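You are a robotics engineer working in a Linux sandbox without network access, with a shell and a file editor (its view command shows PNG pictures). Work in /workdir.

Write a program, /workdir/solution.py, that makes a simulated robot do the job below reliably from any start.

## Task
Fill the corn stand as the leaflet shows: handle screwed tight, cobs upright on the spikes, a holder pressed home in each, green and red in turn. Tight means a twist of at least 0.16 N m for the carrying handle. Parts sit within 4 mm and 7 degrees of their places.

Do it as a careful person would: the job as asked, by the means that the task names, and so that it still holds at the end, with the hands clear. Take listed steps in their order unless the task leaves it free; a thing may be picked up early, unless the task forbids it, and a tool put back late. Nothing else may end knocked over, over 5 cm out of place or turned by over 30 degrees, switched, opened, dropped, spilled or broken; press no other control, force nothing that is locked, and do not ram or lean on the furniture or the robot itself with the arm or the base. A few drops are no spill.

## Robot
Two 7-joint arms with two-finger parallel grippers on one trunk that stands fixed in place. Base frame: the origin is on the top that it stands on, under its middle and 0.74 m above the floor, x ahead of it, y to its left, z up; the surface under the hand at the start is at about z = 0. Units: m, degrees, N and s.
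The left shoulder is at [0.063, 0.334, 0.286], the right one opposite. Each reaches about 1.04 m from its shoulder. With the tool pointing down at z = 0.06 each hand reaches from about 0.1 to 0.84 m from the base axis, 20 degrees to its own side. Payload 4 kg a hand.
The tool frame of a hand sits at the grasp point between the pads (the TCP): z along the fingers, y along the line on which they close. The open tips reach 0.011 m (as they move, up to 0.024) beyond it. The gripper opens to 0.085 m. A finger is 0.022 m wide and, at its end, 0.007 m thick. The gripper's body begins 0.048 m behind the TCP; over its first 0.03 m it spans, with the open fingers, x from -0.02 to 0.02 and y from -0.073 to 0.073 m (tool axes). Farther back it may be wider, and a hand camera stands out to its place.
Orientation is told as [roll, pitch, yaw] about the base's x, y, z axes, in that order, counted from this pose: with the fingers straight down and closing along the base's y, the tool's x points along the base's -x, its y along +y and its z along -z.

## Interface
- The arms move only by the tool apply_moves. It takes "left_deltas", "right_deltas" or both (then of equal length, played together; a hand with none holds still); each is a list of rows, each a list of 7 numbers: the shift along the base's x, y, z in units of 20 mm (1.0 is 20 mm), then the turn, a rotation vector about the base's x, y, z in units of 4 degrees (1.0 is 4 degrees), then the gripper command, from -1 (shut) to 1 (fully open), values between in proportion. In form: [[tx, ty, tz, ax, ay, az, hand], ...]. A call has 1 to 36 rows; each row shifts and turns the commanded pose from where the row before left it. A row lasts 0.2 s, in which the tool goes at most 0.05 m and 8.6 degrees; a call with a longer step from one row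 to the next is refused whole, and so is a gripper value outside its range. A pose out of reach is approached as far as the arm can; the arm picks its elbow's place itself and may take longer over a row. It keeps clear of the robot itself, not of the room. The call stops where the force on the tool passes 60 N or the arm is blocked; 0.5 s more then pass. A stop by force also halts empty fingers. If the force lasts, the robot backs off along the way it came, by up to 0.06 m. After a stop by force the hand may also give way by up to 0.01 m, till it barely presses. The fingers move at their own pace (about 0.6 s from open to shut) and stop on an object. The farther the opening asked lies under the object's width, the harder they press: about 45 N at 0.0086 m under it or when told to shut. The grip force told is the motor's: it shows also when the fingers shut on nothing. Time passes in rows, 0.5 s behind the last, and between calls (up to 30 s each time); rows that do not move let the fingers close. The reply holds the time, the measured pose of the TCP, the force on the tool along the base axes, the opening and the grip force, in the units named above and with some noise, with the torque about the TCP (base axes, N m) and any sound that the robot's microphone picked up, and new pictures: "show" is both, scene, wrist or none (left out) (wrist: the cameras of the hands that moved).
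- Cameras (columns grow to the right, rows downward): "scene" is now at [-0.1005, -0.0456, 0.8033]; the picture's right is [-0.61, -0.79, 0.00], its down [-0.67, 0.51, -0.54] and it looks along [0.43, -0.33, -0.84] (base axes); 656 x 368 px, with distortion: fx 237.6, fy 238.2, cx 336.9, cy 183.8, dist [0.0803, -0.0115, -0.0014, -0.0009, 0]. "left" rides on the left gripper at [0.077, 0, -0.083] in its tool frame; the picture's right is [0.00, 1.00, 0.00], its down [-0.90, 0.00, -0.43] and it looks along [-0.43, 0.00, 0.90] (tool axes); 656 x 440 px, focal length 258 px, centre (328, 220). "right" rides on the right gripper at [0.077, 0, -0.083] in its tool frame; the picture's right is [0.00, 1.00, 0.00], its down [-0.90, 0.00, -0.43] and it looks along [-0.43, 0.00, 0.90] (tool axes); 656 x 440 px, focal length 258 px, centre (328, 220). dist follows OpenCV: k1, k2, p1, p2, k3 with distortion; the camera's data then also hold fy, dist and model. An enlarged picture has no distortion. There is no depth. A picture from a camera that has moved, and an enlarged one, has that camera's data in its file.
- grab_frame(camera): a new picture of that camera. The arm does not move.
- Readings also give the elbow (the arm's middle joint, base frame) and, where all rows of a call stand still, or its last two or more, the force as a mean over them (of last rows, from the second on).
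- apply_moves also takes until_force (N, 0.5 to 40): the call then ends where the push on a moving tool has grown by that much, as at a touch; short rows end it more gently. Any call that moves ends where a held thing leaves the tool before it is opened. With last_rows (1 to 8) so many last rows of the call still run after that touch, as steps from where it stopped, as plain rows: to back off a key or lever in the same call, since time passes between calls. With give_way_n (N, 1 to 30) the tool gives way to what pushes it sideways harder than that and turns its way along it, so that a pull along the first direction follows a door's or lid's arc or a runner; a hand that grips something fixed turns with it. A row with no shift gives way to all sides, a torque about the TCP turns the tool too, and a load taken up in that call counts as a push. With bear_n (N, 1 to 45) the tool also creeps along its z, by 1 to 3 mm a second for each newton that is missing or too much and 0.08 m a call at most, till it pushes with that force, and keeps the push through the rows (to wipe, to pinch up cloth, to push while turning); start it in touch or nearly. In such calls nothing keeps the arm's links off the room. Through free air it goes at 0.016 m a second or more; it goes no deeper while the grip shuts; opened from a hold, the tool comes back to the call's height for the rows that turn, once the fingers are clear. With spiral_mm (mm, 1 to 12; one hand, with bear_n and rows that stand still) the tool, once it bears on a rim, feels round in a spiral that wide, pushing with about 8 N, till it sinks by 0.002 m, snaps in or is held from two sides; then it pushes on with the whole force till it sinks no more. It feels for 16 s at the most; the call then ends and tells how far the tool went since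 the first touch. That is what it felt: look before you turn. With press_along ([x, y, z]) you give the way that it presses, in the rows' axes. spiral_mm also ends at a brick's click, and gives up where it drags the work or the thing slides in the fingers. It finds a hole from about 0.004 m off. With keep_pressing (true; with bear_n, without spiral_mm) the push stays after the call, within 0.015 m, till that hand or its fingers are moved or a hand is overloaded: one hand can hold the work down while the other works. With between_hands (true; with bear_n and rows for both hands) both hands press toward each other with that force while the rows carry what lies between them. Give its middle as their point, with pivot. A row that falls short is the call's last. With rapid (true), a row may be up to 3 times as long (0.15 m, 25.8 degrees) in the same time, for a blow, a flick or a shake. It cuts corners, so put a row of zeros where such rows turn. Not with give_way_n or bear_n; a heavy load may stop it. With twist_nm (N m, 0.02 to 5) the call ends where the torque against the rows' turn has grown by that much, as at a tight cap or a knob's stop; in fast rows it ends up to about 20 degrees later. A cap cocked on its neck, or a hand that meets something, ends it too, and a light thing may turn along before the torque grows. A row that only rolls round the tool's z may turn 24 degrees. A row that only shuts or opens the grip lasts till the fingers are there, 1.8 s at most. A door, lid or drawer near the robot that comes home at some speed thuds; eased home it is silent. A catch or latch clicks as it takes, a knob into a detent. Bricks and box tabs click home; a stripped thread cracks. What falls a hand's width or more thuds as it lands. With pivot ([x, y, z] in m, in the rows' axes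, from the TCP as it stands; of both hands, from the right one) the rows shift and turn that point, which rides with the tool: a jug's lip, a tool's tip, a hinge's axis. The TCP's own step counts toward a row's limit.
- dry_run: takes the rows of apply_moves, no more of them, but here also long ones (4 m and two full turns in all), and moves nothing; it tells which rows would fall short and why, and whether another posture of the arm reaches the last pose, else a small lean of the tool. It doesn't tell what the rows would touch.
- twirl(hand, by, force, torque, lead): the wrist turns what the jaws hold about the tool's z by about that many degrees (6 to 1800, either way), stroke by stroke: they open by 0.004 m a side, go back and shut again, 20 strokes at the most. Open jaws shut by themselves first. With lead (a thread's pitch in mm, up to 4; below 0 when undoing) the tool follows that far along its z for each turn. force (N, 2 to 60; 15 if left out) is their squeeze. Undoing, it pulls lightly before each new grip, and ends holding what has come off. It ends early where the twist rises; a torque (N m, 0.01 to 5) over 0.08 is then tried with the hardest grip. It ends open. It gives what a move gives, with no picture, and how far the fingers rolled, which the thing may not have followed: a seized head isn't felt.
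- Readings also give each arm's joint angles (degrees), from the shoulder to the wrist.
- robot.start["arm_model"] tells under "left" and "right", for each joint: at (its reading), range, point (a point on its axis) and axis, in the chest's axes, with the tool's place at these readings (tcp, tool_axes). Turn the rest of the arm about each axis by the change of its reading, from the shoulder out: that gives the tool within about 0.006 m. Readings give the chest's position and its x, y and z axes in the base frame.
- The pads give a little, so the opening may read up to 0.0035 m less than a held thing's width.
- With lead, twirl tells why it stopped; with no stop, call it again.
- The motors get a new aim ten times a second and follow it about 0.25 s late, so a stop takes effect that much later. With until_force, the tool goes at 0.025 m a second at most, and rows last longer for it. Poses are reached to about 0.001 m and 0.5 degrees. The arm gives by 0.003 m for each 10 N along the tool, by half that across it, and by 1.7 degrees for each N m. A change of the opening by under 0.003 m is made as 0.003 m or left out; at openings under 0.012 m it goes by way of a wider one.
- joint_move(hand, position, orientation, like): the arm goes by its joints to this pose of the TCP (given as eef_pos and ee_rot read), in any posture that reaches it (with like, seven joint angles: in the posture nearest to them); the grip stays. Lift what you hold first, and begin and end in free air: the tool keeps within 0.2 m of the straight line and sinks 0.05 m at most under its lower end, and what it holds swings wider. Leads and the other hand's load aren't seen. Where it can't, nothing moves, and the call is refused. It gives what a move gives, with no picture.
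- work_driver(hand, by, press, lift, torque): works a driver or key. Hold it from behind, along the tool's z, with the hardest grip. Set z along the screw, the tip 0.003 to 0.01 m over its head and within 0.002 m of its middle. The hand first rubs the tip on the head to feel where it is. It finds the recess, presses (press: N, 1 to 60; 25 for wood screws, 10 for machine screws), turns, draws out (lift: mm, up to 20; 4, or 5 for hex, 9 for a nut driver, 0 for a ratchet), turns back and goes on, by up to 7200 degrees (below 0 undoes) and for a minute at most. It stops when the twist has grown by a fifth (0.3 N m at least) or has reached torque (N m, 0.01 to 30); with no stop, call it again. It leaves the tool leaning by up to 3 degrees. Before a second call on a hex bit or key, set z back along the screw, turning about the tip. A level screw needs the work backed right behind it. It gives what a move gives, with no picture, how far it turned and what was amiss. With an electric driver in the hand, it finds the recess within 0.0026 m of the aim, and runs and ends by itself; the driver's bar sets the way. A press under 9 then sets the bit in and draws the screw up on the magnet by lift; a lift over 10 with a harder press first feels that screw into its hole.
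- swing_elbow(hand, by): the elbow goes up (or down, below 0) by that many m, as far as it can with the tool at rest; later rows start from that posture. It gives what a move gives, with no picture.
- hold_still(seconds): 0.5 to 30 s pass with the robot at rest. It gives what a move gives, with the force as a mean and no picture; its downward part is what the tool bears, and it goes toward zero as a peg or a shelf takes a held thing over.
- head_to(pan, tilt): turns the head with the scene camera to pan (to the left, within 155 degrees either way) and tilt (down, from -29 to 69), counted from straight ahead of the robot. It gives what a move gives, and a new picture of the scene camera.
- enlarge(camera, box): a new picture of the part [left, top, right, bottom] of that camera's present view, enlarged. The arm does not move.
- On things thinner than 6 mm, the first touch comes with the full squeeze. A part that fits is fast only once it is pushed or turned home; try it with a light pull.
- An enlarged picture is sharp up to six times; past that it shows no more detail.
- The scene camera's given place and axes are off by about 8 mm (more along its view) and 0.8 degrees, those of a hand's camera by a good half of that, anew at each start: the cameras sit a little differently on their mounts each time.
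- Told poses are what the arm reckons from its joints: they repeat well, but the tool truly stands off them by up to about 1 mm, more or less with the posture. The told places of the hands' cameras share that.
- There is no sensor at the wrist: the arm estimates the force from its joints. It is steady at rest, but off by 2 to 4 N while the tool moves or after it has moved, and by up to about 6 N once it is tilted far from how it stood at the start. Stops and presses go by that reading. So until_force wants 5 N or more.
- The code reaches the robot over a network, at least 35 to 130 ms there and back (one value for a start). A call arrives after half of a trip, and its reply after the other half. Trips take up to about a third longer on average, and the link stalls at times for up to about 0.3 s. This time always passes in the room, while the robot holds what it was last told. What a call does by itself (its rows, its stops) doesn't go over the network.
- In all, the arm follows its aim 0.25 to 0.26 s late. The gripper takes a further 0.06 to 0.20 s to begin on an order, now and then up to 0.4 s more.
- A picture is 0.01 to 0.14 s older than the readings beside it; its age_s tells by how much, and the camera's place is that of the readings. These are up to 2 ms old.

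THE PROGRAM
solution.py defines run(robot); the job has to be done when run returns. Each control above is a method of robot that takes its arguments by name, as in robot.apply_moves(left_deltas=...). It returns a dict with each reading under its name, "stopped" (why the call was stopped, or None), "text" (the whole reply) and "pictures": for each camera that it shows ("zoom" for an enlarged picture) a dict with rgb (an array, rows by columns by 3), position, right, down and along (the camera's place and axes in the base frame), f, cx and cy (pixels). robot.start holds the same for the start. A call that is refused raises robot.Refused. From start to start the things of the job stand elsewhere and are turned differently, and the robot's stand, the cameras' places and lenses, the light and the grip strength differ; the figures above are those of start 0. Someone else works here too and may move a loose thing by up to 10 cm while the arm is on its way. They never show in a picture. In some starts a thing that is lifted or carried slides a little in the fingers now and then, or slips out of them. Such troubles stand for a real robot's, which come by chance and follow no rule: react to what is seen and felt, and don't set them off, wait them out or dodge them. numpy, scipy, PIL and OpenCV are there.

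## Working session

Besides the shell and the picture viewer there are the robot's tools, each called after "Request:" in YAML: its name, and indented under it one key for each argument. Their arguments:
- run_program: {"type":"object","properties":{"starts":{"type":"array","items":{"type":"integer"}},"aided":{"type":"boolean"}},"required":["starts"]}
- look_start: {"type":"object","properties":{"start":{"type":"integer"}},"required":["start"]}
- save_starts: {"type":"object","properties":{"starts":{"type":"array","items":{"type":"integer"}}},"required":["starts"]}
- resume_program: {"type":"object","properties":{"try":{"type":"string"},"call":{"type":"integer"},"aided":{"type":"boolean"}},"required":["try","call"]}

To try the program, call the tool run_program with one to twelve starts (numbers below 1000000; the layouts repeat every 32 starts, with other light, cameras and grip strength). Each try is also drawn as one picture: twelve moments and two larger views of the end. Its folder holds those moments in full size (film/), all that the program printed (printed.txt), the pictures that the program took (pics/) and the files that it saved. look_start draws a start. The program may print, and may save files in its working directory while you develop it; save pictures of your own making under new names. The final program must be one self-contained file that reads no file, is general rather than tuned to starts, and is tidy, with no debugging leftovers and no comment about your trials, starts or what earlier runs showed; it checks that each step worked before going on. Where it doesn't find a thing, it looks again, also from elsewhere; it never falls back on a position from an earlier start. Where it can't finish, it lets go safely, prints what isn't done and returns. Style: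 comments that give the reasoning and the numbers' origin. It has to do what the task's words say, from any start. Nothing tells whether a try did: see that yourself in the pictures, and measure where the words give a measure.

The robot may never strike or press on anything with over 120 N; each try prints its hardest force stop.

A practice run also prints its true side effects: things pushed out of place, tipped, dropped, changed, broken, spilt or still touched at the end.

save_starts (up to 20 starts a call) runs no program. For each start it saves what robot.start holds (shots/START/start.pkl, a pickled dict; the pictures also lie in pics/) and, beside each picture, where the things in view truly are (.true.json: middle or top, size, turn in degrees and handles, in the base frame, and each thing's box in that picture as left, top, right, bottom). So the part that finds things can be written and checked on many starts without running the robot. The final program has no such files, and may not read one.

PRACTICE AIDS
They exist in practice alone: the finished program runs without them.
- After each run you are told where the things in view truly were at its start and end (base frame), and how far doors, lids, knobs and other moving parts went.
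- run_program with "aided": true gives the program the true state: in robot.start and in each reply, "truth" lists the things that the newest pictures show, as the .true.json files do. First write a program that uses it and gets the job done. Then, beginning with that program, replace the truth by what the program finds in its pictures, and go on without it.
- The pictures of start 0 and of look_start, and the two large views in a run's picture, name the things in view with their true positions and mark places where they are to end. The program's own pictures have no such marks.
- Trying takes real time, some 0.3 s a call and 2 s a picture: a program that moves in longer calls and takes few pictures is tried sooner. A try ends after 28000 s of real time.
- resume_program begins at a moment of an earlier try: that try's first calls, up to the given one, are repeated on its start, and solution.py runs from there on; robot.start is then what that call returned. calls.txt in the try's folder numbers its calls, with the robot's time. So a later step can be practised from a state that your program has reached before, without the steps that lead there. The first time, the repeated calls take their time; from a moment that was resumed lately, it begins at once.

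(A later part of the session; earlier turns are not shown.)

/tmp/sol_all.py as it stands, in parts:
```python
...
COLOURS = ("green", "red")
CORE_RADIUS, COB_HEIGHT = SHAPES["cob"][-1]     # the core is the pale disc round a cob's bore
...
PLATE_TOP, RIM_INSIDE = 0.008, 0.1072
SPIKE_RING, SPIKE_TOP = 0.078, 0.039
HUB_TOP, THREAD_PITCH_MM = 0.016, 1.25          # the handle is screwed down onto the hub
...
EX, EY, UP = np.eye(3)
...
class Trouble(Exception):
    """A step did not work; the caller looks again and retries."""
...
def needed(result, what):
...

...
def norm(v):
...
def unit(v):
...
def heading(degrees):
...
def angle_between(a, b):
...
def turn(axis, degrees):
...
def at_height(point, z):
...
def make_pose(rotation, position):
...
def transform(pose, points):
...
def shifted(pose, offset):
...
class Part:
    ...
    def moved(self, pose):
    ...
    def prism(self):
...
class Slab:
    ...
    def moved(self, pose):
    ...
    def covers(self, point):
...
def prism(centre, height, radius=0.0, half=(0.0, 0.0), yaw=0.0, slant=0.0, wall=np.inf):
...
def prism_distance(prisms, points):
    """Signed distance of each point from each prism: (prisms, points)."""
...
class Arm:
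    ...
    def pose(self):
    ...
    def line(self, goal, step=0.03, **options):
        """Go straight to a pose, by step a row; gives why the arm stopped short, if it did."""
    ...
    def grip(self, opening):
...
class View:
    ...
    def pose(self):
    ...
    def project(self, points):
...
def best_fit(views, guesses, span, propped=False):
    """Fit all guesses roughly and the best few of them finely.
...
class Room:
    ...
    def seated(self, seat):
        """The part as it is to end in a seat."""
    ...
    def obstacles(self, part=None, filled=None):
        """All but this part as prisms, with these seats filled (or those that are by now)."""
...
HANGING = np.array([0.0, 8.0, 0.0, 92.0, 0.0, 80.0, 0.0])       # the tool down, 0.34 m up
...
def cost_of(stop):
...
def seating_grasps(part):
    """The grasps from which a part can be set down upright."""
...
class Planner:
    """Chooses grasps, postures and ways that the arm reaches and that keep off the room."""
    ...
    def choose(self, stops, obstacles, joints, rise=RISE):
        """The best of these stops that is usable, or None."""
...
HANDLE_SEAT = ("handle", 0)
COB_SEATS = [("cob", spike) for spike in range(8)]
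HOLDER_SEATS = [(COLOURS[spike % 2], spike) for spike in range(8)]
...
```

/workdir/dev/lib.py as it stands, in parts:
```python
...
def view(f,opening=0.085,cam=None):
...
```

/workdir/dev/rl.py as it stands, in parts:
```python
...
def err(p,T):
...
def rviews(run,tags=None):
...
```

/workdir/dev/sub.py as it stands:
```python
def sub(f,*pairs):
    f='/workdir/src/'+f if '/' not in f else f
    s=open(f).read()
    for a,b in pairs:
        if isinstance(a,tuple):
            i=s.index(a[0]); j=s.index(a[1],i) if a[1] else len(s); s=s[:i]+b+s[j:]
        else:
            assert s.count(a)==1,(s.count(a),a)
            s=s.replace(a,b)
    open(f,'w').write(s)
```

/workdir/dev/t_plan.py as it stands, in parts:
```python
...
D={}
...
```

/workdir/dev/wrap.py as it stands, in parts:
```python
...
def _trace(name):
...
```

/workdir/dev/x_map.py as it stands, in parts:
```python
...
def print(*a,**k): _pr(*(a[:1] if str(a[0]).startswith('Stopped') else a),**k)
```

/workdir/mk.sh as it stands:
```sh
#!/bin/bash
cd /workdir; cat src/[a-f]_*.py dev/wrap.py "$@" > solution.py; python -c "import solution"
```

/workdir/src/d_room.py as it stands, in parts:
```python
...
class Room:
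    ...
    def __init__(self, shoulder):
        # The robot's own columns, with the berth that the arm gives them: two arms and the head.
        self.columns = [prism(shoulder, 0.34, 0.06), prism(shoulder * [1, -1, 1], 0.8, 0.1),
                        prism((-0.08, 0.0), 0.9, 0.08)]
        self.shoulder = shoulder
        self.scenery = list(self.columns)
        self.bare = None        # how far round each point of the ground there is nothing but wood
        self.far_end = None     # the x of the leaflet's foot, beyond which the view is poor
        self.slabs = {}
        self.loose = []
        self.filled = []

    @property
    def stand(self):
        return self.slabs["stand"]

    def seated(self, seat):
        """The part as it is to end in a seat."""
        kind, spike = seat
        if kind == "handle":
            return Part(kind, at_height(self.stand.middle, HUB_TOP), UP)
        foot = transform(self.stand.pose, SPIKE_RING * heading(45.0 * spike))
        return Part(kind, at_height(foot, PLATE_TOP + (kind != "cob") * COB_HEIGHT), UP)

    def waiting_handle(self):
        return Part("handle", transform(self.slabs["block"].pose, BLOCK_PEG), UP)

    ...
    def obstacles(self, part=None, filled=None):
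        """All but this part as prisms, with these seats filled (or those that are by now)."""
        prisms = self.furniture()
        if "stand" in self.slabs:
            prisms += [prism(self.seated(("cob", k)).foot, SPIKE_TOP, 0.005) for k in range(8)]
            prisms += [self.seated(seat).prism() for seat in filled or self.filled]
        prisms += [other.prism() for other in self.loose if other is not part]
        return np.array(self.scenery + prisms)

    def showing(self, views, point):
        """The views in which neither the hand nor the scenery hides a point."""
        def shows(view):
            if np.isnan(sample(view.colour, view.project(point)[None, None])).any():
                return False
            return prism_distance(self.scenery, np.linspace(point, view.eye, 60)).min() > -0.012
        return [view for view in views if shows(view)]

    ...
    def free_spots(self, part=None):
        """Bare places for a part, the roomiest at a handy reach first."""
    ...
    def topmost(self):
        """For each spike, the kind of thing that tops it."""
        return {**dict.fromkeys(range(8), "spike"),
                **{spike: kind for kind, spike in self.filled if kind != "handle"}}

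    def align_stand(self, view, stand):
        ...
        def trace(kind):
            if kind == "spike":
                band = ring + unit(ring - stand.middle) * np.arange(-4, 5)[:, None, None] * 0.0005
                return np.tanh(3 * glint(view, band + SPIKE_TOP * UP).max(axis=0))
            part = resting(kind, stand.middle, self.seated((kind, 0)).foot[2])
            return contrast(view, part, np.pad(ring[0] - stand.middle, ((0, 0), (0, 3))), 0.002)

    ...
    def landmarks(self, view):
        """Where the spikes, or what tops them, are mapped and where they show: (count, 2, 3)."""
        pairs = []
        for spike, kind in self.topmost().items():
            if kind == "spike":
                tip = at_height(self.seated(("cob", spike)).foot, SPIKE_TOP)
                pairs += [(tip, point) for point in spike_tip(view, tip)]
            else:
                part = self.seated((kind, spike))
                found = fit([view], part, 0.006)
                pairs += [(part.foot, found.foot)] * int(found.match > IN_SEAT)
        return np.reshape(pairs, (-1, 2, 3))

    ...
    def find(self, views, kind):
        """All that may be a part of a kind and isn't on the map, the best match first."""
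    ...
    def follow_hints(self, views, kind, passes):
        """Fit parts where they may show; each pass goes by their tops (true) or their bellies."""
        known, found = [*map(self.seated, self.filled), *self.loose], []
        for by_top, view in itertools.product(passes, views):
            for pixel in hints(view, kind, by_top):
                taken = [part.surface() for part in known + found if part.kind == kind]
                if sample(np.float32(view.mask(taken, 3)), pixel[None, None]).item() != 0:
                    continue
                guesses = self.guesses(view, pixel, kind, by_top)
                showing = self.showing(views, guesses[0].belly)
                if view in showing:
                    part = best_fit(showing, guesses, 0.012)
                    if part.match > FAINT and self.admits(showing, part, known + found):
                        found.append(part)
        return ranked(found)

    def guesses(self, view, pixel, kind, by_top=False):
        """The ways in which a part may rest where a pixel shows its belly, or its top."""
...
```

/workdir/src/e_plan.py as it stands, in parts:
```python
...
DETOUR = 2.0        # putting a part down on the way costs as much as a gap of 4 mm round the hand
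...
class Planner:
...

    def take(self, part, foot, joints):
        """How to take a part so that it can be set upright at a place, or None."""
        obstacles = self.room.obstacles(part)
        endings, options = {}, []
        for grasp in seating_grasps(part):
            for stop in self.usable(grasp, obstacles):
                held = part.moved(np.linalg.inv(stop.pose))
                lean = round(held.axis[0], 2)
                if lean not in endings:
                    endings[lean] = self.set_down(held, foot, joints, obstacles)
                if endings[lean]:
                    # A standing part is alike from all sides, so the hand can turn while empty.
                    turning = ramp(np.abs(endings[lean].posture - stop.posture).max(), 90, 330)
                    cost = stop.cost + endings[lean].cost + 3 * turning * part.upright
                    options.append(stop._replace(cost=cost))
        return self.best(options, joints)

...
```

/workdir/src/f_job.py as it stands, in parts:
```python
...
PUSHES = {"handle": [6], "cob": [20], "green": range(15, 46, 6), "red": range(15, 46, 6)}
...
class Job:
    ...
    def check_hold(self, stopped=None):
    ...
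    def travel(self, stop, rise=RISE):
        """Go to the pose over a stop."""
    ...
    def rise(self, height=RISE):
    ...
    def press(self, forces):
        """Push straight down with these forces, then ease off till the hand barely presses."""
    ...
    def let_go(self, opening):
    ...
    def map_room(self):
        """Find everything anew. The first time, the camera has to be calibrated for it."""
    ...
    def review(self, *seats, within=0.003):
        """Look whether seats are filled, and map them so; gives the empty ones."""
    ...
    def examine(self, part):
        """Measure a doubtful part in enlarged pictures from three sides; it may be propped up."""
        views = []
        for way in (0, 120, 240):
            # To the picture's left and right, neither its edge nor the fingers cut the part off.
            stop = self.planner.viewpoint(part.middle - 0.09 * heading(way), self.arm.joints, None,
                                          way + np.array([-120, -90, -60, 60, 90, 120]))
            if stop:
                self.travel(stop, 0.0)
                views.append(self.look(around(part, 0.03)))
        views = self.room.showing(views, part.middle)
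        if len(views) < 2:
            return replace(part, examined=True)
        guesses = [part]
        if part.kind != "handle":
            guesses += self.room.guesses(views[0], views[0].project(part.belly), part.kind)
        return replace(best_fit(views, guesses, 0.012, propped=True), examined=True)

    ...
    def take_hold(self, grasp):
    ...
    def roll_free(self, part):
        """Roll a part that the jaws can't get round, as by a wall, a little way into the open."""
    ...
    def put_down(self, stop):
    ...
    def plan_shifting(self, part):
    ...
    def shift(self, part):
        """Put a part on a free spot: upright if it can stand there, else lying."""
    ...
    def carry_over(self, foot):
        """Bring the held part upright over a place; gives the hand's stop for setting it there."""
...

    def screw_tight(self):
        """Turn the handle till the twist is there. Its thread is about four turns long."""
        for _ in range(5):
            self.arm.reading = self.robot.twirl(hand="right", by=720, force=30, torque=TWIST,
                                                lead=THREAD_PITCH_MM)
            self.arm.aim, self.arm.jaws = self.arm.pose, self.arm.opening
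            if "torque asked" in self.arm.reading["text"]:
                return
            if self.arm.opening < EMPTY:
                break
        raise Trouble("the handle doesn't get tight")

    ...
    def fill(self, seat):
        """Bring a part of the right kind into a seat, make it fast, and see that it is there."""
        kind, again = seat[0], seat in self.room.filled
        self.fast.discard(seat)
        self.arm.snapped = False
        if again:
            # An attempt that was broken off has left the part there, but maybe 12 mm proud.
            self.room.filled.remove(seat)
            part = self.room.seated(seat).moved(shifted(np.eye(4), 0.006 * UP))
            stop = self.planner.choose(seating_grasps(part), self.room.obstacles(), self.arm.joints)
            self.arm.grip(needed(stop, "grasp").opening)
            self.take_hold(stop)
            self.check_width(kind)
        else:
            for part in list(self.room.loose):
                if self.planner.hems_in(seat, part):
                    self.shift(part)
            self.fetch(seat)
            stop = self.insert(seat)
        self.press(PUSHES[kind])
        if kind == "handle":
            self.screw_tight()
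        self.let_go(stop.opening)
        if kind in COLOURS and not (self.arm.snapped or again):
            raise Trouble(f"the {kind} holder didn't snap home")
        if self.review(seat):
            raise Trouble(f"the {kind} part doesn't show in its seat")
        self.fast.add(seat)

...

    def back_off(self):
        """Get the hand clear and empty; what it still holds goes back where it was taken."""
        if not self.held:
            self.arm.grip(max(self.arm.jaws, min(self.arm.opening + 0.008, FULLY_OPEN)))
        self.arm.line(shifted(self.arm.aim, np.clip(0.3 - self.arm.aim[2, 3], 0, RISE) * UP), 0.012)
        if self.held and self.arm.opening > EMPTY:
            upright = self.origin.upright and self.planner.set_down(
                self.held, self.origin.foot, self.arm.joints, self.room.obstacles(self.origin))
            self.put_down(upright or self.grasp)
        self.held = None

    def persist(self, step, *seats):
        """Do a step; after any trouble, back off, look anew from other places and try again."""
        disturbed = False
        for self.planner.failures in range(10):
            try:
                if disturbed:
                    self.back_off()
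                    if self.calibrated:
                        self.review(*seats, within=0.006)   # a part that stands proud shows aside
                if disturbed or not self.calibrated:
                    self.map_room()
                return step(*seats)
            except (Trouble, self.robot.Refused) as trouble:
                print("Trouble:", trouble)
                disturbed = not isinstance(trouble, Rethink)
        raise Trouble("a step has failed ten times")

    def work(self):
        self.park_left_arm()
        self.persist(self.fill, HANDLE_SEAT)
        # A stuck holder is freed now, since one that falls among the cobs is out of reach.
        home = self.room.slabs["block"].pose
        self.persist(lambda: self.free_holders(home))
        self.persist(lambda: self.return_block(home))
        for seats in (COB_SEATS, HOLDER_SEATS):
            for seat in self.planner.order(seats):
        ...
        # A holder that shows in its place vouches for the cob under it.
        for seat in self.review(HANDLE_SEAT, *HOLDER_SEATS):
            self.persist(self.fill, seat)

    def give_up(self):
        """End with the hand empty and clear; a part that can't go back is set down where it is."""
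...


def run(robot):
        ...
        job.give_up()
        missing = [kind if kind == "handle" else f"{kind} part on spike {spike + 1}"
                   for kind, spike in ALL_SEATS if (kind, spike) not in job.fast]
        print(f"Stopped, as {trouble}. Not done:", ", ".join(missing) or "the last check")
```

```bash
cd /workdir && cat dev/x_pull.py | head -20; cat runs/*/printed.txt | grep -i "pull" | head -12 | cut -c1-200; cat > dev/t_ring2.py <<'E'
from t_plan import *
import copy
def one(k):
    R=copy.deepcopy(D[k]); R.loose=[]; P=Planner(K,R); out=[]
    for full in (COB_SEATS,COB_SEATS+HOLDER_SEATS):
      for op in (.058,.052):
        o=[]
        for s in COB_SEATS:
            R.filled=[HANDLE_SEAT]+[f for f in full if f[1]!=s[1]]; c=R.seated(s)
            O=R.obstacles(); O=O[norm(O[:,:2]-c.foot[:2])>.001]
            g=P.choose([g._replace(opening=op) for g in seating_grasps(c)],O,HANGING); o.append('%.0f%s'%(cost_of(g),'@%.0f'%angle_between(g.pose[:3,2],-UP) if g else ''))
        out.append(' '.join(o))
    return ' | '.join(out)
if __name__=='__main__':
    for s in Pool(2).map(one,[0,1,7,10],1): print(s)
E
timeout 570 python dev/t_ring2.py
```

```text
import os
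def _run(robot):
    J=Job(robot); A=J.arm; z3=np.zeros(3); k=int(os.getcwd().split('start')[-1])//32
    t=[t for t in robot.start['truth'] if 'holder' in t['name'] and t['tilt']<20][0]; c=np.array(t['centre'])
    def tr():
        r=robot.grab_frame(camera='right'); t=[t for t in r['truth'] if 'holder' in t['name']]; h=[t for t in r['truth'] if 'handle' in t['name']]
        t=min(t,key=lambda t:norm(np.array(t['centre'])-A.pose[:3,3])); hc=np.array(h[0]['centre']) if h else np.array([.37,-.81,0])
        return ((t['centre']-c)*1000).round(),t['tilt'],t['yaw']-130,round(bearing(hc-t['centre'])-bearing(np.array([.37,-.81,0])-c)),hc
    def play(rows,**k):
        A.reading=robot.apply_moves(right_deltas=[[*(np.array(s)/20.),*(np.array(w)/4.),g] for s,w,g in rows],**k)
        if A.reading['stopped']: print('   ',A.reading['stopped'][:80]); A.grip(.04)
        A.aim=A.pose
    A.jaws=.04; O=-.05
    g=make_pose(leaning(-120),at_height(c,.0585)); A.line(shifted(g,.2*UP)); t=tr()
    S=[(z3,z3,-1)]
    for i in range(14):
        A.line(make_pose(leaning(-120-60*(i%2)*(k==1)),g[:3,3]+t[0]/1000),.01)
        b=[(UP-at_height(t[0],0)/4,-UP*t[3]/4,-1)]*4
        W=[(z3,UP*12*s,-1) for s in (1,-1,-1,1)*2] if k==2 else S*8
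        play(S*2+b+W+[(-UP*2,z3,-1)]+[(z3,z3,O)]*2); t=tr(); print(*t)
turn [ 0.6  0.3 -8.8] [1. 1. 4.] pull False [ -0.4  -0.2 -13.6] [-1.  2.  1.]
turn [ 0.   0.6 -8.8] [-2. -2.  2.] pull False [ -0.1   0.1 -13.9] [-2. -0. -3.]
turn [-0.2  0.3 -8.9] [-2.  1.  4.] pull False [ -0.1  -0.3 -15. ] [-1. -0.  0.]
turn [ 0.4  1.1 -8.7] [-1. -2.  5.] pull False [ -0.3   0.4 -13.8] [ 0. -1. -0.]
4@20 4@20 4@20 4@20 inf inf inf 3@20 | 4@20 4@20 4@20 4@20 inf 6@20 6@20 3@20 | inf inf inf inf inf inf inf inf | 6@20 6@20 inf inf inf 6@20 6@20 6@20
4@20 4@20 4@20 5@0 5@0 5@0 4@20 4@20 | 3@20 3@20 3@20 4@20 3@20 3@20 3@20 3@20 | 5@0 5@0 5@0 5@0 5@0 5@0 5@0 5@0 | 5@0 5@0 5@0 5@0 5@0 5@0 5@0 5@0
4@20 5@0 5@20 5@0 4@20 4@20 4@20 4@20 | 3@20 3@20 3@20 4@20 3@20 3@20 3@20 3@20 | 5@0 5@0 5@0 5@0 5@0 5@0 5@0 5@0 | 5@0 5@0 5@0 5@0 5@0 5@0 5@0 5@0
3@20 3@20 4@20 inf 6@0 5@0 3@20 3@20 | 3@20 3@20 4@20 inf 4@20 4@0 3@20 3@20 | 5@0 5@0 inf inf 6@0 5@0 5@0 5@0 | 4@0 4@0 inf inf 5@0 4@0 4@0 4@0
```

```bash
cd /workdir && python - <<'E'
import sys; sys.path.insert(0,'dev')
from sub import sub
sub('d_room.py',
('''        self.filled = []

''','''        self.filled = []
        self.aside = {}         # where the cobs stand that are off their spikes for a while

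'''),
(('''    def seated(self, seat):''','''    def waiting_handle(self):'''),
'''    def spike_foot(self, spike):
        return transform(self.stand.pose, SPIKE_RING * heading(45.0 * spike) + PLATE_TOP * UP)

    def seated(self, seat):
        """The part as it is to end in a seat, or as it has been set aside from there."""
        kind, spike = seat
        if kind == "handle":
            return Part(kind, at_height(self.stand.middle, HUB_TOP), UP)
        foot = self.aside.get(spike, self.spike_foot(spike))
        return Part(kind, foot + (kind in COLOURS) * COB_HEIGHT * UP, UP)

'''),
('''prism(self.seated(("cob", k)).foot, SPIKE_TOP, 0.005) for k in range(8)]''','''prism(self.spike_foot(spike), SPIKE_TOP, 0.005) for spike in range(8)]'''),
('''                **{spike: kind for kind, spike in self.filled if kind != "handle"}}
''','''                **{spike: kind for kind, spike in sorted(self.filled)
                   if kind != "handle" and spike not in self.aside}}
'''),
('''self.seated((kind, 0)).foot[2])''','''PLATE_TOP + (kind in COLOURS) * COB_HEIGHT)'''),
('''at_height(self.seated(("cob", spike)).foot, SPIKE_TOP)''','''at_height(self.spike_foot(spike), SPIKE_TOP)'''),
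)
sub('e_plan.py',
('''    def take(self, part, foot, joints):
        """How to take a part so that it can be set upright at a place, or None."""
        obstacles = self.room.obstacles(part)
''','''    def take(self, part, foot, joints, filled=None):
        """How to take a part so that it can be set upright at a place, or None."""
        obstacles = self.room.obstacles(part, filled)
'''))
sub('f_job.py',
('''        kind, again = seat[0], seat in self.room.filled
        self.fast.discard(seat)
''','''        kind, again = seat[0], seat in self.room.filled
'''),
('''    def screw_tight(self):''','''    def move_cob(self, spike, spot=None):
        """Set a spike's cob aside or, given no spot, back; gives whether it could be got at.

        One that has its holder is carried by that.
        """
        room, seat = self.room, COB_SEATS[spike]
        stack = [layer for layer in (seat, HOLDER_SEATS[spike]) if layer in room.filled]
        others = [other for other in room.filled if other not in stack]
        cob, top = room.seated(seat), room.seated(stack[-1])
        way = (room.spike_foot(spike) if spot is None else spot) - cob.foot
        self.grasp = self.planner.take(top, top.foot + way, self.arm.joints, others)
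        if not self.grasp:
            return False
        self.arm.grip(self.grasp.opening)
        self.travel(self.grasp)
        room.filled = others
        room.aside.pop(spike, None)
        self.take_hold(self.grasp)
        self.origin, self.held = cob, cob.moved(np.linalg.inv(self.arm.pose))
        self.rise()
        if spot is None:
            self.arm.snapped = False
            stop = self.insert(seat)
            self.press(PUSHES["cob"])
            self.let_go(stop.opening)
        else:
            self.put_down(self.carry_over(spot))
            room.aside[spike] = spot
        if spot is None and self.review(stack[-1]):
            raise Trouble("a cob doesn't show back on its spike")
        room.filled = others + stack
        return True

    def screw_tight(self):'''),
('''    def back_off(self):''','''    def lost(self):
        """The seats that were filled once, but whose parts have gone astray since."""
        return [seat for seat in ALL_SEATS if seat in self.fast and seat not in self.room.filled]

    def clear_stand(self):
        """Get out what has fallen among the cobs; the nearest of them are set aside meanwhile."""
        def make_room(part):
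            spot = needed(room.free_spots(), "free spot")[0]
            spikes = sorted(range(8), key=lambda spike: norm(room.spike_foot(spike) - part.belly))
            return any(self.move_cob(spike, spot) for spike in spikes[:4]
                       if room.topmost()[spike] != "spike")

        room = self.room
        for seat in set(self.lost()) & set(COB_SEATS):
            self.fill(seat)
            self.review(*self.lost())       # its holder is still in it
        for _ in range(8):
            part = next((part for part in room.loose if room.stand.covers(part.belly)), None)
            grasp = part and self.plan_shifting(part)
            if not part or grasp and not room.aside:
                break
            # The more cobs are out of the way, the less there is to gain by moving one more.
            if cost_of(grasp) > DETOUR * (2 + len(room.aside)) and make_room(part):
                self.map_room()
            elif grasp:
                self.shift(part)
            else:
                self.roll_free(part)
        for spike in reversed(list(room.aside)):
            needed(self.move_cob(spike), "way to put a cob back")

    def back_off(self):'''),
('''                    if self.calibrated:
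                        self.review(*seats, within=0.006)   # a part that stands proud shows aside
                if disturbed or not self.calibrated:
                    self.map_room()
''','''                    if self.calibrated:     # a part that stands proud shows beside its place
                        self.review(*seats, *self.lost(), within=0.006)
                if disturbed or not self.calibrated:
                    self.map_room()
                self.clear_stand()
'''),
('''        for seat in self.review(HANDLE_SEAT, *HOLDER_SEATS):
''','''        for seat in self.review(HANDLE_SEAT, *HOLDER_SEATS):
            self.fast.remove(seat)
'''),
('''        missing = [kind if kind == "handle" else f"{kind} part on spike {spike + 1}"
                   for kind, spike in ALL_SEATS if (kind, spike) not in job.fast]
''','''        missing = [kind if kind == "handle" else f"{kind} part on spike {spike + 1}"
                   for kind, spike in job.undone()]
'''),
('''    def give_up(self):''','''    def undone(self):
        aside = [seats[spike] for seats in (COB_SEATS, HOLDER_SEATS) for spike in self.room.aside]
        return [seat for seat in ALL_SEATS if seat not in self.fast or seat in aside + self.lost()]

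    def give_up(self):'''),
)
E
cat > dev/x_ring.py <<'E'
import os
_k=int(os.getcwd().split('start')[-1]) if 'start' in os.getcwd() else 0
_rng=np.random.default_rng(_k); _kinds=('cob',) if _k%3==0 else COLOURS; _n=[int(_rng.integers(7,9) if _k%3==0 else _rng.integers(2,9))]
_ins=Job.insert
def insert(J,seat):
    _n[0]-=seat[0] in _kinds
    if _n[0]==0:
        _n[0]=-1; A=J.arm; R=J.room; out=unit(at_height(R.spike_foot(seat[1])-R.stand.middle,0))
        if seat[0]=='cob':
            J.carry_over(at_height(R.stand.middle+.052*turn(UP,60)@out,.085)); A.line(shifted(A.aim,-.07*UP),.01)
        else:
            J.carry_over(R.seated(seat).foot); A.line(shifted(A.aim,-.06*UP-.025*out),.01)
        print('inject',seat); A.grip(A.opening+.008); A.line(shifted(A.aim,.05*UP+.02*out),.012); A.grip(0.); J.check_hold('left the tool')
    return _ins(J,seat)
Job.insert=insert
_BIG+=('move_cob',); _trace('move_cob')
_mc=Job.move_cob
def move_cob(J,*a):
    r=_mc(J,*a); print('mv',a[0],len(a),r,end='; '); return r
Job.move_cob=move_cob
_fl=Job.fill
def fill(J,seat):
    _fl(J,seat)
    if _n[0]<0 and not J.lost() and not J.room.aside and sys._getframe(1).f_code.co_name=='persist': J.undone=lambda:[]; raise ValueError('test over')
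Job.fill=fill
E
./mk.sh dev/x_ring.py; awk 'length>100' src/*.py
```

```text
(no output)
```

Request:
run_program:
  starts: [4100,4101,4102,4103]
  aided: true

```text
start 4100: the program ran to its end; ended at 1115 s after 491 calls; force stops 0; side effects: none; picture: runs/053_start4100/film.png
truly, at the start (base frame, m): corn stand middle [0.308, -0.366, 0.02], turned -90.0 degrees; corn cob middle [0.277, -0.06, 0.038], turned -88.0 degrees; corn cob middle [0.28, -0.128, 0.038], turned -48.0 degrees; corn cob middle [0.283, -0.196, 0.038], turned -8.0 degrees; corn cob middle [0.359, -0.056, 0.038], turned 32.0 degrees; corn cob middle [0.365, -0.192, 0.038], turned 72.0 degrees; corn cob middle [0.441, -0.053, 0.038], turned 112.0 degrees; corn cob middle [0.444, -0.121, 0.038], turned 152.0 degrees; corn cob middle [0.447, -0.189, 0.038], turned -168.0 degrees; carrying handle middle [0.37, -0.61, 0.101], turned 90.0 degrees; green corn holder middle [0.468, -0.531, 0.01], turned -89.0 degrees; green corn holder middle [0.475, -0.393, 0.01], turned 179.0 degrees; green corn holder middle [0.377, -0.773, 0.01], turned -126.0 degrees; red corn holder middle [0.305, -0.542, 0.033], turned 90.0 degrees; red corn holder middle [0.24, -0.811, 0.01], turned -110.0 degrees; red corn holder middle [0.09, -0.717, 0.01], turned 148.0 degrees
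truly, at the end (base frame, m): corn stand middle [0.308, -0.366, 0.02], turned -90.0 degrees; corn cob middle [0.23, -0.365, 0.042], turned 53.0 degrees; corn cob middle [0.363, -0.421, 0.042], turned -122.0 degrees; corn cob middle [0.254, -0.31, 0.042], turned -42.0 degrees; corn cob middle [0.308, -0.444, 0.042], turned -77.0 degrees; corn cob middle [0.309, -0.287, 0.042], turned 142.0 degrees; corn cob middle [0.253, -0.421, 0.042], turned 117.0 degrees; corn cob middle [0.386, -0.366, 0.042], turned 102.0 degrees; corn cob middle [0.364, -0.311, 0.042], turned -123.0 degrees; carrying handle middle [0.308, -0.366, 0.093], turned 157.0 degrees; green corn holder middle [0.468, -0.531, 0.01], turned -89.0 degrees; green corn holder middle [0.308, -0.444, 0.085], turned -85.0 degrees; green corn holder middle [0.309, -0.287, 0.085], turned -163.0 degrees; red corn holder middle [0.303, -0.331, 0.018], turned 47.0 degrees; red corn holder middle [0.364, -0.311, 0.085], turned 69.0 degrees; red corn holder middle [0.467, -0.683, 0.01], turned -61.0 degrees
Trouble: the cob part slipped out of the fingers
Trouble: the fingers shut on nothing
inject ('red', 1)
Trouble: the red part slipped out of the fingers
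mv 3 2 False; mv 2 2 True; mv 2 1 True; Stopped, as test over. Not done: the last check
t 1115 cpu 122 pics 105

start 4101: the program ran to its end; ended at 944 s after 373 calls; force stops 0; side effects: none; picture: runs/053_start4101/film.png
truly, at the start (base frame, m): corn stand middle [0.09, -0.634, 0.02], turned -90.0 degrees; corn cob middle [0.198, -0.296, 0.038], turned -98.0 degrees; corn cob middle [0.188, -0.364, 0.038], turned -58.0 degrees; corn cob middle [0.178, -0.431, 0.038], turned -18.0 degrees; corn cob middle [0.279, -0.309, 0.038], turned 22.0 degrees; corn cob middle [0.259, -0.443, 0.038], turned 62.0 degrees; corn cob middle [0.361, -0.321, 0.038], turned 102.0 degrees; corn cob middle [0.351, -0.388, 0.038], turned 142.0 degrees; corn cob middle [0.341, -0.455, 0.038], turned -178.0 degrees; green corn holder middle [0.247, -0.536, 0.01], turned -116.0 degrees; green corn holder middle [0.316, -0.655, 0.01], turned 100.0 degrees; green corn holder middle [0.378, -0.724, 0.01], turned 104.0 degrees; green corn holder middle [0.342, -1.022, 0.01], turned 77.0 degrees; red corn holder middle [0.288, -0.719, 0.01], turned 82.0 degrees; red corn holder middle [0.269, -0.993, 0.01], turned -75.0 degrees; red corn holder middle [0.414, -0.614, 0.01], turned -7.0 degrees
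truly, at the end (base frame, m): corn stand middle [0.089, -0.635, 0.02], turned -89.0 degrees; corn cob middle [0.088, -0.556, 0.042], turned -178.0 degrees; corn cob middle [0.185, -0.367, 0.038], turned -54.0 degrees; corn cob middle [0.011, -0.635, 0.042], turned -123.0 degrees; corn cob middle [0.145, -0.689, 0.042], turned -42.0 degrees; corn cob middle [0.09, -0.713, 0.042], turned 23.0 degrees; corn cob middle [0.143, -0.579, 0.042], turned 57.0 degrees; corn cob middle [0.167, -0.633, 0.042], turned 92.0 degrees; corn cob middle [0.033, -0.58, 0.042], turned 117.0 degrees; carrying handle middle [0.089, -0.635, 0.093], turned 75.0 degrees; green corn holder middle [0.247, -0.536, 0.01], turned -116.0 degrees; red corn holder middle [0.269, -0.993, 0.01], turned -75.0 degrees; red corn holder middle [0.414, -0.614, 0.01], turned -7.0 degrees; red corn holder middle [0.051, -0.806, 0.01], turned -111.0 degrees; small sheet pan middle [0.295, 0.346, 0.006], turned -90.0 degrees; biscuit base middle [0.26, 0.296, 0.012], turned -23.0 degrees
inject ('cob', 4)
Trouble: the cob part slipped out of the fingers
Trouble: the cob part doesn't go into its seat
Stopped, as test over. Not done: the last check
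t 944 cpu 105 pics 76

start 4102: the program ran to its end; ended at 1540 s after 658 calls; force stops 0; side effects: none; picture: runs/053_start4102/film.png
truly, at the start (base frame, m): corn stand middle [0.31, -0.57, 0.02], turned -90.0 degrees; corn cob middle [0.219, -0.254, 0.038], turned -90.0 degrees; corn cob middle [0.218, -0.322, 0.038], turned -50.0 degrees; corn cob middle [0.218, -0.39, 0.038], turned -10.0 degrees; corn cob middle [0.301, -0.255, 0.038], turned 30.0 degrees; corn cob middle [0.3, -0.391, 0.038], turned 70.0 degrees; corn cob middle [0.383, -0.255, 0.038], turned 110.0 degrees; corn cob middle [0.382, -0.323, 0.038], turned 150.0 degrees; corn cob middle [0.382, -0.391, 0.038], turned -170.0 degrees; carrying handle middle [0.37, -0.81, 0.101], turned 90.0 degrees; green corn holder middle [0.462, -0.627, 0.01], turned -71.0 degrees; green corn holder middle [0.472, -0.834, 0.01], turned -36.0 degrees; green corn holder middle [0.335, -0.702, 0.01], turned -67.0 degrees; green corn holder middle [0.244, -0.982, 0.01], turned -32.0 degrees; red corn holder middle [0.458, -0.526, 0.01], turned 38.0 degrees; red corn holder middle [0.097, -0.598, 0.01], turned 70.0 degrees
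truly, at the end (base frame, m): corn stand middle [0.286, -0.552, 0.02], turned -91.0 degrees; corn cob middle [0.364, -0.553, 0.042], turned -170.0 degrees; corn cob middle [0.34, -0.609, 0.042], turned -171.0 degrees; corn cob middle [0.232, -0.496, 0.042], turned -45.0 degrees; corn cob middle [0.342, -0.498, 0.042], turned 85.0 degrees; corn cob middle [0.287, -0.474, 0.042], turned 65.0 degrees; corn cob middle [0.207, -0.552, 0.042], turned 69.0 degrees; corn cob middle [0.286, -0.631, 0.042], turned 110.0 degrees; corn cob middle [0.23, -0.608, 0.042], turned -140.0 degrees; carrying handle middle [0.286, -0.552, 0.093], turned 68.0 degrees; green corn holder middle [0.462, -0.627, 0.01], turned -71.0 degrees; green corn holder middle [0.364, -0.553, 0.085], turned -105.0 degrees; green corn holder middle [0.207, -0.552, 0.085], turned -116.0 degrees; green corn holder middle [0.287, -0.474, 0.085], turned 21.0 degrees; red corn holder middle [0.23, -0.608, 0.085], turned -121.0 degrees; red corn holder middle [0.34, -0.609, 0.085], turned -8.0 degrees
inject ('red', 7)
Trouble: the red part slipped out of the fingers
mv 0 2 True; mv 1 2 True; mv 1 1 True; mv 0 1 True; Stopped, as test over. Not done: the last check
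t 1540 cpu 184 pics 108

start 4103: the program ran to its end; ended at 1332 s after 562 calls; force stops 0; side effects: none; picture: runs/053_start4103/film.png
truly, at the start (base frame, m): corn stand middle [0.31, -0.57, 0.02], turned -90.0 degrees; corn cob middle [0.274, -0.243, 0.038], turned -92.0 degrees; corn cob middle [0.271, -0.311, 0.038], turned -52.0 degrees; corn cob middle [0.268, -0.379, 0.038], turned -12.0 degrees; corn cob middle [0.356, -0.247, 0.038], turned 28.0 degrees; corn cob middle [0.35, -0.383, 0.038], turned 68.0 degrees; corn cob middle [0.438, -0.25, 0.038], turned 108.0 degrees; corn cob middle [0.435, -0.318, 0.038], turned 148.0 degrees; corn cob middle [0.432, -0.386, 0.038], turned -172.0 degrees; carrying handle middle [0.37, -0.81, 0.101], turned 90.0 degrees; green corn holder middle [0.139, -0.727, 0.01], turned -176.0 degrees; green corn holder middle [0.476, -0.609, 0.01], turned -121.0 degrees; green corn holder middle [0.167, -0.81, 0.01], turned 38.0 degrees; green corn holder middle [0.307, -0.954, 0.01], turned -55.0 degrees; red corn holder middle [0.464, -0.52, 0.01], turned -145.0 degrees; red corn holder middle [0.472, -0.691, 0.01], turned 73.0 degrees
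truly, at the end (base frame, m): corn stand middle [0.31, -0.57, 0.02], turned -90.0 degrees; corn cob middle [0.366, -0.515, 0.042], turned -127.0 degrees; corn cob middle [0.365, -0.626, 0.042], turned -142.0 degrees; corn cob middle [0.389, -0.571, 0.042], turned -27.0 degrees; corn cob middle [0.232, -0.571, 0.042], turned 172.0 degrees; corn cob middle [0.311, -0.649, 0.042], turned 62.0 degrees; corn cob middle [0.255, -0.515, 0.042], turned 2.0 degrees; corn cob middle [0.311, -0.492, 0.042], turned 88.0 degrees; corn cob middle [0.255, -0.626, 0.042], turned -142.0 degrees; carrying handle middle [0.31, -0.57, 0.093], turned 114.0 degrees; green corn holder middle [0.156, -1.018, 0.01], turned 117.0 degrees; green corn holder middle [0.476, -0.609, 0.01], turned -121.0 degrees; green corn holder middle [0.232, -0.57, 0.085], turned -130.0 degrees; red corn holder middle [0.464, -0.52, 0.01], turned -145.0 degrees; red corn holder middle [0.472, -0.691, 0.01], turned 73.0 degrees; red corn holder middle [0.255, -0.515, 0.085], turned -167.0 degrees
inject ('green', 4)
Trouble: the green part slipped out of the fingers
mv 3 2 True; mv 2 2 True; mv 4 2 True; Trouble: the green part can't be taken as planned
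mv 4 1 True; mv 2 1 True; mv 3 1 True; Stopped, as test over. Not done: the last check
t 1332 cpu 195 pics 111
```

```bash
cd /workdir && grep "inspect_stand ->" runs/053_start4102/log.txt | awk '{print $1,$6,$7}' | awk '{if (NR==1 || ($2-x)^2>4) print; x=$2}'; echo; awk '$1>880' runs/053_start4100/log.txt | grep "examine red\|    red(\|move_cob\|map_room ->" | cut -c1-165 | head -24; echo; grep -A40 "can't be taken" runs/053_start4103/log.txt | grep "shift\|roll\|lower\|look_again \|move_cob" | cut -c1-175| head -8; grep -h -A12 ">move_cob" runs/053_start410[23]/log.txt | grep " rise" | cut -c1-90 | head -6
```

```text
59 309.6 -570.2]
133 285.1 -552.3]

   908  examine red([ 309.8 -329.9   18.8] [-0.986 -0.111 -0.122] m0.58) -> red([ 312.  -329.4   18.8] [-0.986 -0.117 -0.122] m0.48)
   908 map_room -> None
   908       red([ 236.3 -804.1   10.8] [ 0.536 -0.835 -0.122] m0.82)
   908       red([ 460.4 -681.1   10.8] [ 0.984 -0.13  -0.122] m0.82)
   908       red([  97.6 -721.    10.8] [-0.841  0.527 -0.122] m0.82)
   908       red([ 312.  -329.4   18.8] [-0.986 -0.117 -0.122] m0.48)
   908 >move_cob 3 [ 0.092 -0.844  0.   ]
   908 move_cob -> False
   908 >move_cob 2 [ 0.092 -0.844  0.   ]
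   950 move_cob -> True
   988  examine red([ 309.2 -328.5   18.8] [-0.987 -0.1   -0.122] m0.65) -> red([ 311.9 -329.    18.8] [-0.984 -0.133 -0.122] m0.43)
  1000  examine red([402.5  80.5  10.8] [-0.603 -0.789 -0.122] m0.45) -> red([402.6  86.2  10.8] [-0.439 -0.89  -0.122] m0.18)
  1011  examine red([331.7  83.   10.8] [-0.494 -0.861 -0.122] m0.37) -> red([331.6  86.7  10.8] [-0.394 -0.911 -0.122] m0.20)
  1011 map_room -> None
  1011       red([ 236.3 -803.7   10.8] [ 0.536 -0.835 -0.122] m0.82)
  1011       red([  98.  -721.4   10.8] [-0.843  0.524 -0.122] m0.82)
  1011       red([ 460.2 -680.9   10.8] [ 0.984 -0.128 -0.122] m0.82)
  1011 >move_cob 2
  1058 move_cob -> True

  1082 !shift Rethink("the green part can't be taken as planned")
  1082 >shift green([ 280.9 -539.1   18.8] [ 0.346  0.93  -0.122] m0.74)
  1082  >pick green([ 280.9 -539.1   18.8] [ 0.346  0.93  -0.122] m0.74) plan_shifting
  1110   look_again green([ 280.9 -539.1   18.8] [ 0.346  0.93  -0.122] m0.74) -> green([ 280.4 -540.2   18.8] [ 0.362  0.924 -0.122] m0.66)
  1124   lower [ 292.1 -518.7   35. ] -> -0.0003 at [ 292.3 -518.6   34.7] F [-1.  1. -0.] op 32.8
  1144   lower [  171.6 -1009.9    27.5] -> 0.0002 at [  171.3 -1010.4    27.7] F [-2.  2.  0.] op 15.6
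  1147 shift -> None
  1147 >move_cob 4
  1222  rise -> None at [ 363.6 -553.1  202.2] F [ 2.  2. -2.] op 15.2
  1237   rise -> None at [  92.1 -747.5  194.5] F [ 0. -0. -0.] op 52.4
  1299  rise -> None at [ 341.2 -497.9  201.9] F [ 2.  0. -1.] op 15.2
  1318   rise -> None at [ 116.7 -868.2  194.4] F [ 3. -0.  0.] op 52.8
  1415  rise -> None at [ 116.2 -868.3  194.3] F [ 1. -0. -1.] op 15.2
  1438  rise -> None at [ 341.1 -498.1  199.8] F [ 1.  0. -0.] op 52.8
```

```bash
cd /workdir && python - <<'E'
import sys; sys.path.insert(0,'dev')
from sub import sub
sub('d_room.py',
('''    def showing(self, views, point):
        """The views in which neither the hand nor the scenery hides a point."""
''','''    def showing(self, views, point, seats=()):
        """The views in which neither hand, scenery nor the parts in these seats hide a point."""
'''),
('''            return prism_distance(self.scenery, np.linspace(point, view.eye, 60)).min() > -0.012
''','''            sight = np.linspace(point, view.eye, 60)
            return (prism_distance(self.scenery, sight).min() > -0.012
                    and all(prism_distance(self.seated(seat).prism(), sight).min() > -0.002
                            for seat in seats))
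'''),
('''self.showing(views, guesses[0].belly)''','''self.showing(views, guesses[0].belly, self.filled)'''))
sub('f_job.py',
('''        views = self.room.showing(views, part.middle)
        if len(views) < 2:
''','''        views = self.room.showing(views, part.middle, self.room.filled)
        if not views:
'''),
('''0.012, propped=True)''','''0.012, propped=len(views) > 1)'''))
E
./mk.sh dev/x_ring.py; awk 'length>100' src/*.py; cat > dev/t_ring3.py <<'E'
from rl import *
from multiprocessing import Pool
def one(a):
    run,kind=a; V=list(rviews(run,['survey','examine','inspect_stand'])); G=[(t,list(g)) for t,g in itertools.groupby(V,key=lambda v:v.tag)]; out=[run]; n=0
    for i,(t,g) in enumerate(G):
        if t=='survey' and len(g[0].room.filled)>6 and n<6:
            R=g[0].room; R.loose=[]; F=[p for p in R.find(g,kind) if R.stand.covers(p.belly)]; n+=1
            out.append('S'+str([(round(p.match,2),int(norm(err(p,sum((v.truth for v in g),[])))*1000+.5) if np.isfinite(err(p,sum((v.truth for v in g),[]))).all() else -1) for p in F]).replace('np.float64','').replace('np.float32',''))
            E=next((h for u,h in G[i+1:i+3] if u=='examine'),None)
            if F and E:
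                p=F[0]; E=[v for v in E if norm(v.project(p.middle)-np.array(v.size[::-1])/2)<150][:3]; W=R.showing(E,p.middle,R.filled)
                if W: q=best_fit(W,[p]+R.guesses(W[0],W[0].project(p.belly),kind),.012,propped=len(W)>1); out.append('E%d/%d %.2f %s'%(len(W),len(E),q.match,(err(q,sum((v.truth for v in W),[]))*1000).round()))
    return ' '.join(out)
for s in Pool(2).map(one,[('053_start4100','red'),('053_start4102','red'),('053_start4103','green'),('052_start4013','red'),('052_start4007','cob')],1): print(s)
E
cd dev && timeout 570 python t_ring3.py
```

```text
053_start4100 S[((0.76), 4)] E2/3 0.72 [-0.  1. -0.] S[((0.64), 3)] E2/3 0.74 [-1.  1.  2.]
053_start4102 S[((0.66), 3)] E3/3 0.54 [-1.  0. -0.] S[((0.73), 2)] E3/3 0.54 [-1.  0. -0.] S[((0.72), 2)]
053_start4103 S[((0.67), 1)] E2/3 0.44 [-1. -0. -0.] S[((0.57), 3)] E2/3 0.46 [-1.  1. -0.] S[((0.59), 16)] E2/3 0.58 [-0.  1.  1.] S[((0.59), 15)] E2/3 0.58 [-0.  1.  1.]
052_start4013 S[((0.61), 218)] E2/3 0.74 [-191. -105.    8.] S[((0.62), 115)] E2/3 0.73 [ 1.  1. -0.] S[((0.54), 15)] E2/3 0.73 [ 1.  0. -0.] S[((0.62), 1)] E2/3 0.72 [ 1.  1. -0.] S[((0.74), 5)] S[((0.63), 106)] E2/3 0.72 [-77.  26. -67.]
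052_start4007 S[((0.43), 20), ((0.34), 34)] E2/3 0.48 [-1.  1.  0.] S[((0.51), 3), ((0.31), 37)] E3/3 0.46 [-1.  1.  0.] S[((0.3), 27)] E3/3 0.30 [-13.   7.   0.] S[((0.3), 25)] E3/3 0.38 [-1.  1.  0.] S[((0.43), 19)] E3/3 0.44 [-1.  0.  0.] S[((0.46), 3)] E2/3 0.50 [-2.  0.  0.]
```

```bash
cd /workdir && python - <<'E'
import sys; sys.path.insert(0,'dev')
from sub import sub
sub('dev/x_ring.py',("J.carry_over(at_height(R.stand.middle+.052*turn(UP,60)@out,.085)); A.line(shifted(A.aim,-.07*UP),.01)","J.carry_over(at_height(R.stand.middle+.041*turn(UP,112)@out,.15)); A.line(shifted(A.aim,-.085*UP),.01)"),
("_fl=Job.fill\n","""_fl=Job.fill
_pd=Job.put_down; _once=[_k%5==0]
def put_down(J,stop):
    if _once[0] and sys._getframe(1).f_code.co_name=='move_cob' and J.arm.opening<.02:
        _once[0]=False; A=J.arm; print('inject compound'); A.line(make_pose(turn(A.aim[:3,1],20)@A.aim[:3,:3],A.aim[:3,3]-.03*UP)); A.grip(.04); A.line(shifted(A.aim,.06*UP),.012); A.grip(0.); J.check_hold('left the tool')
    return _pd(J,stop)
Job.put_down=put_down
"""),("_rng.integers(2,9)","_rng.integers(6,9)"))
E
./mk.sh dev/x_ring.py
```

```text
(no output)
```

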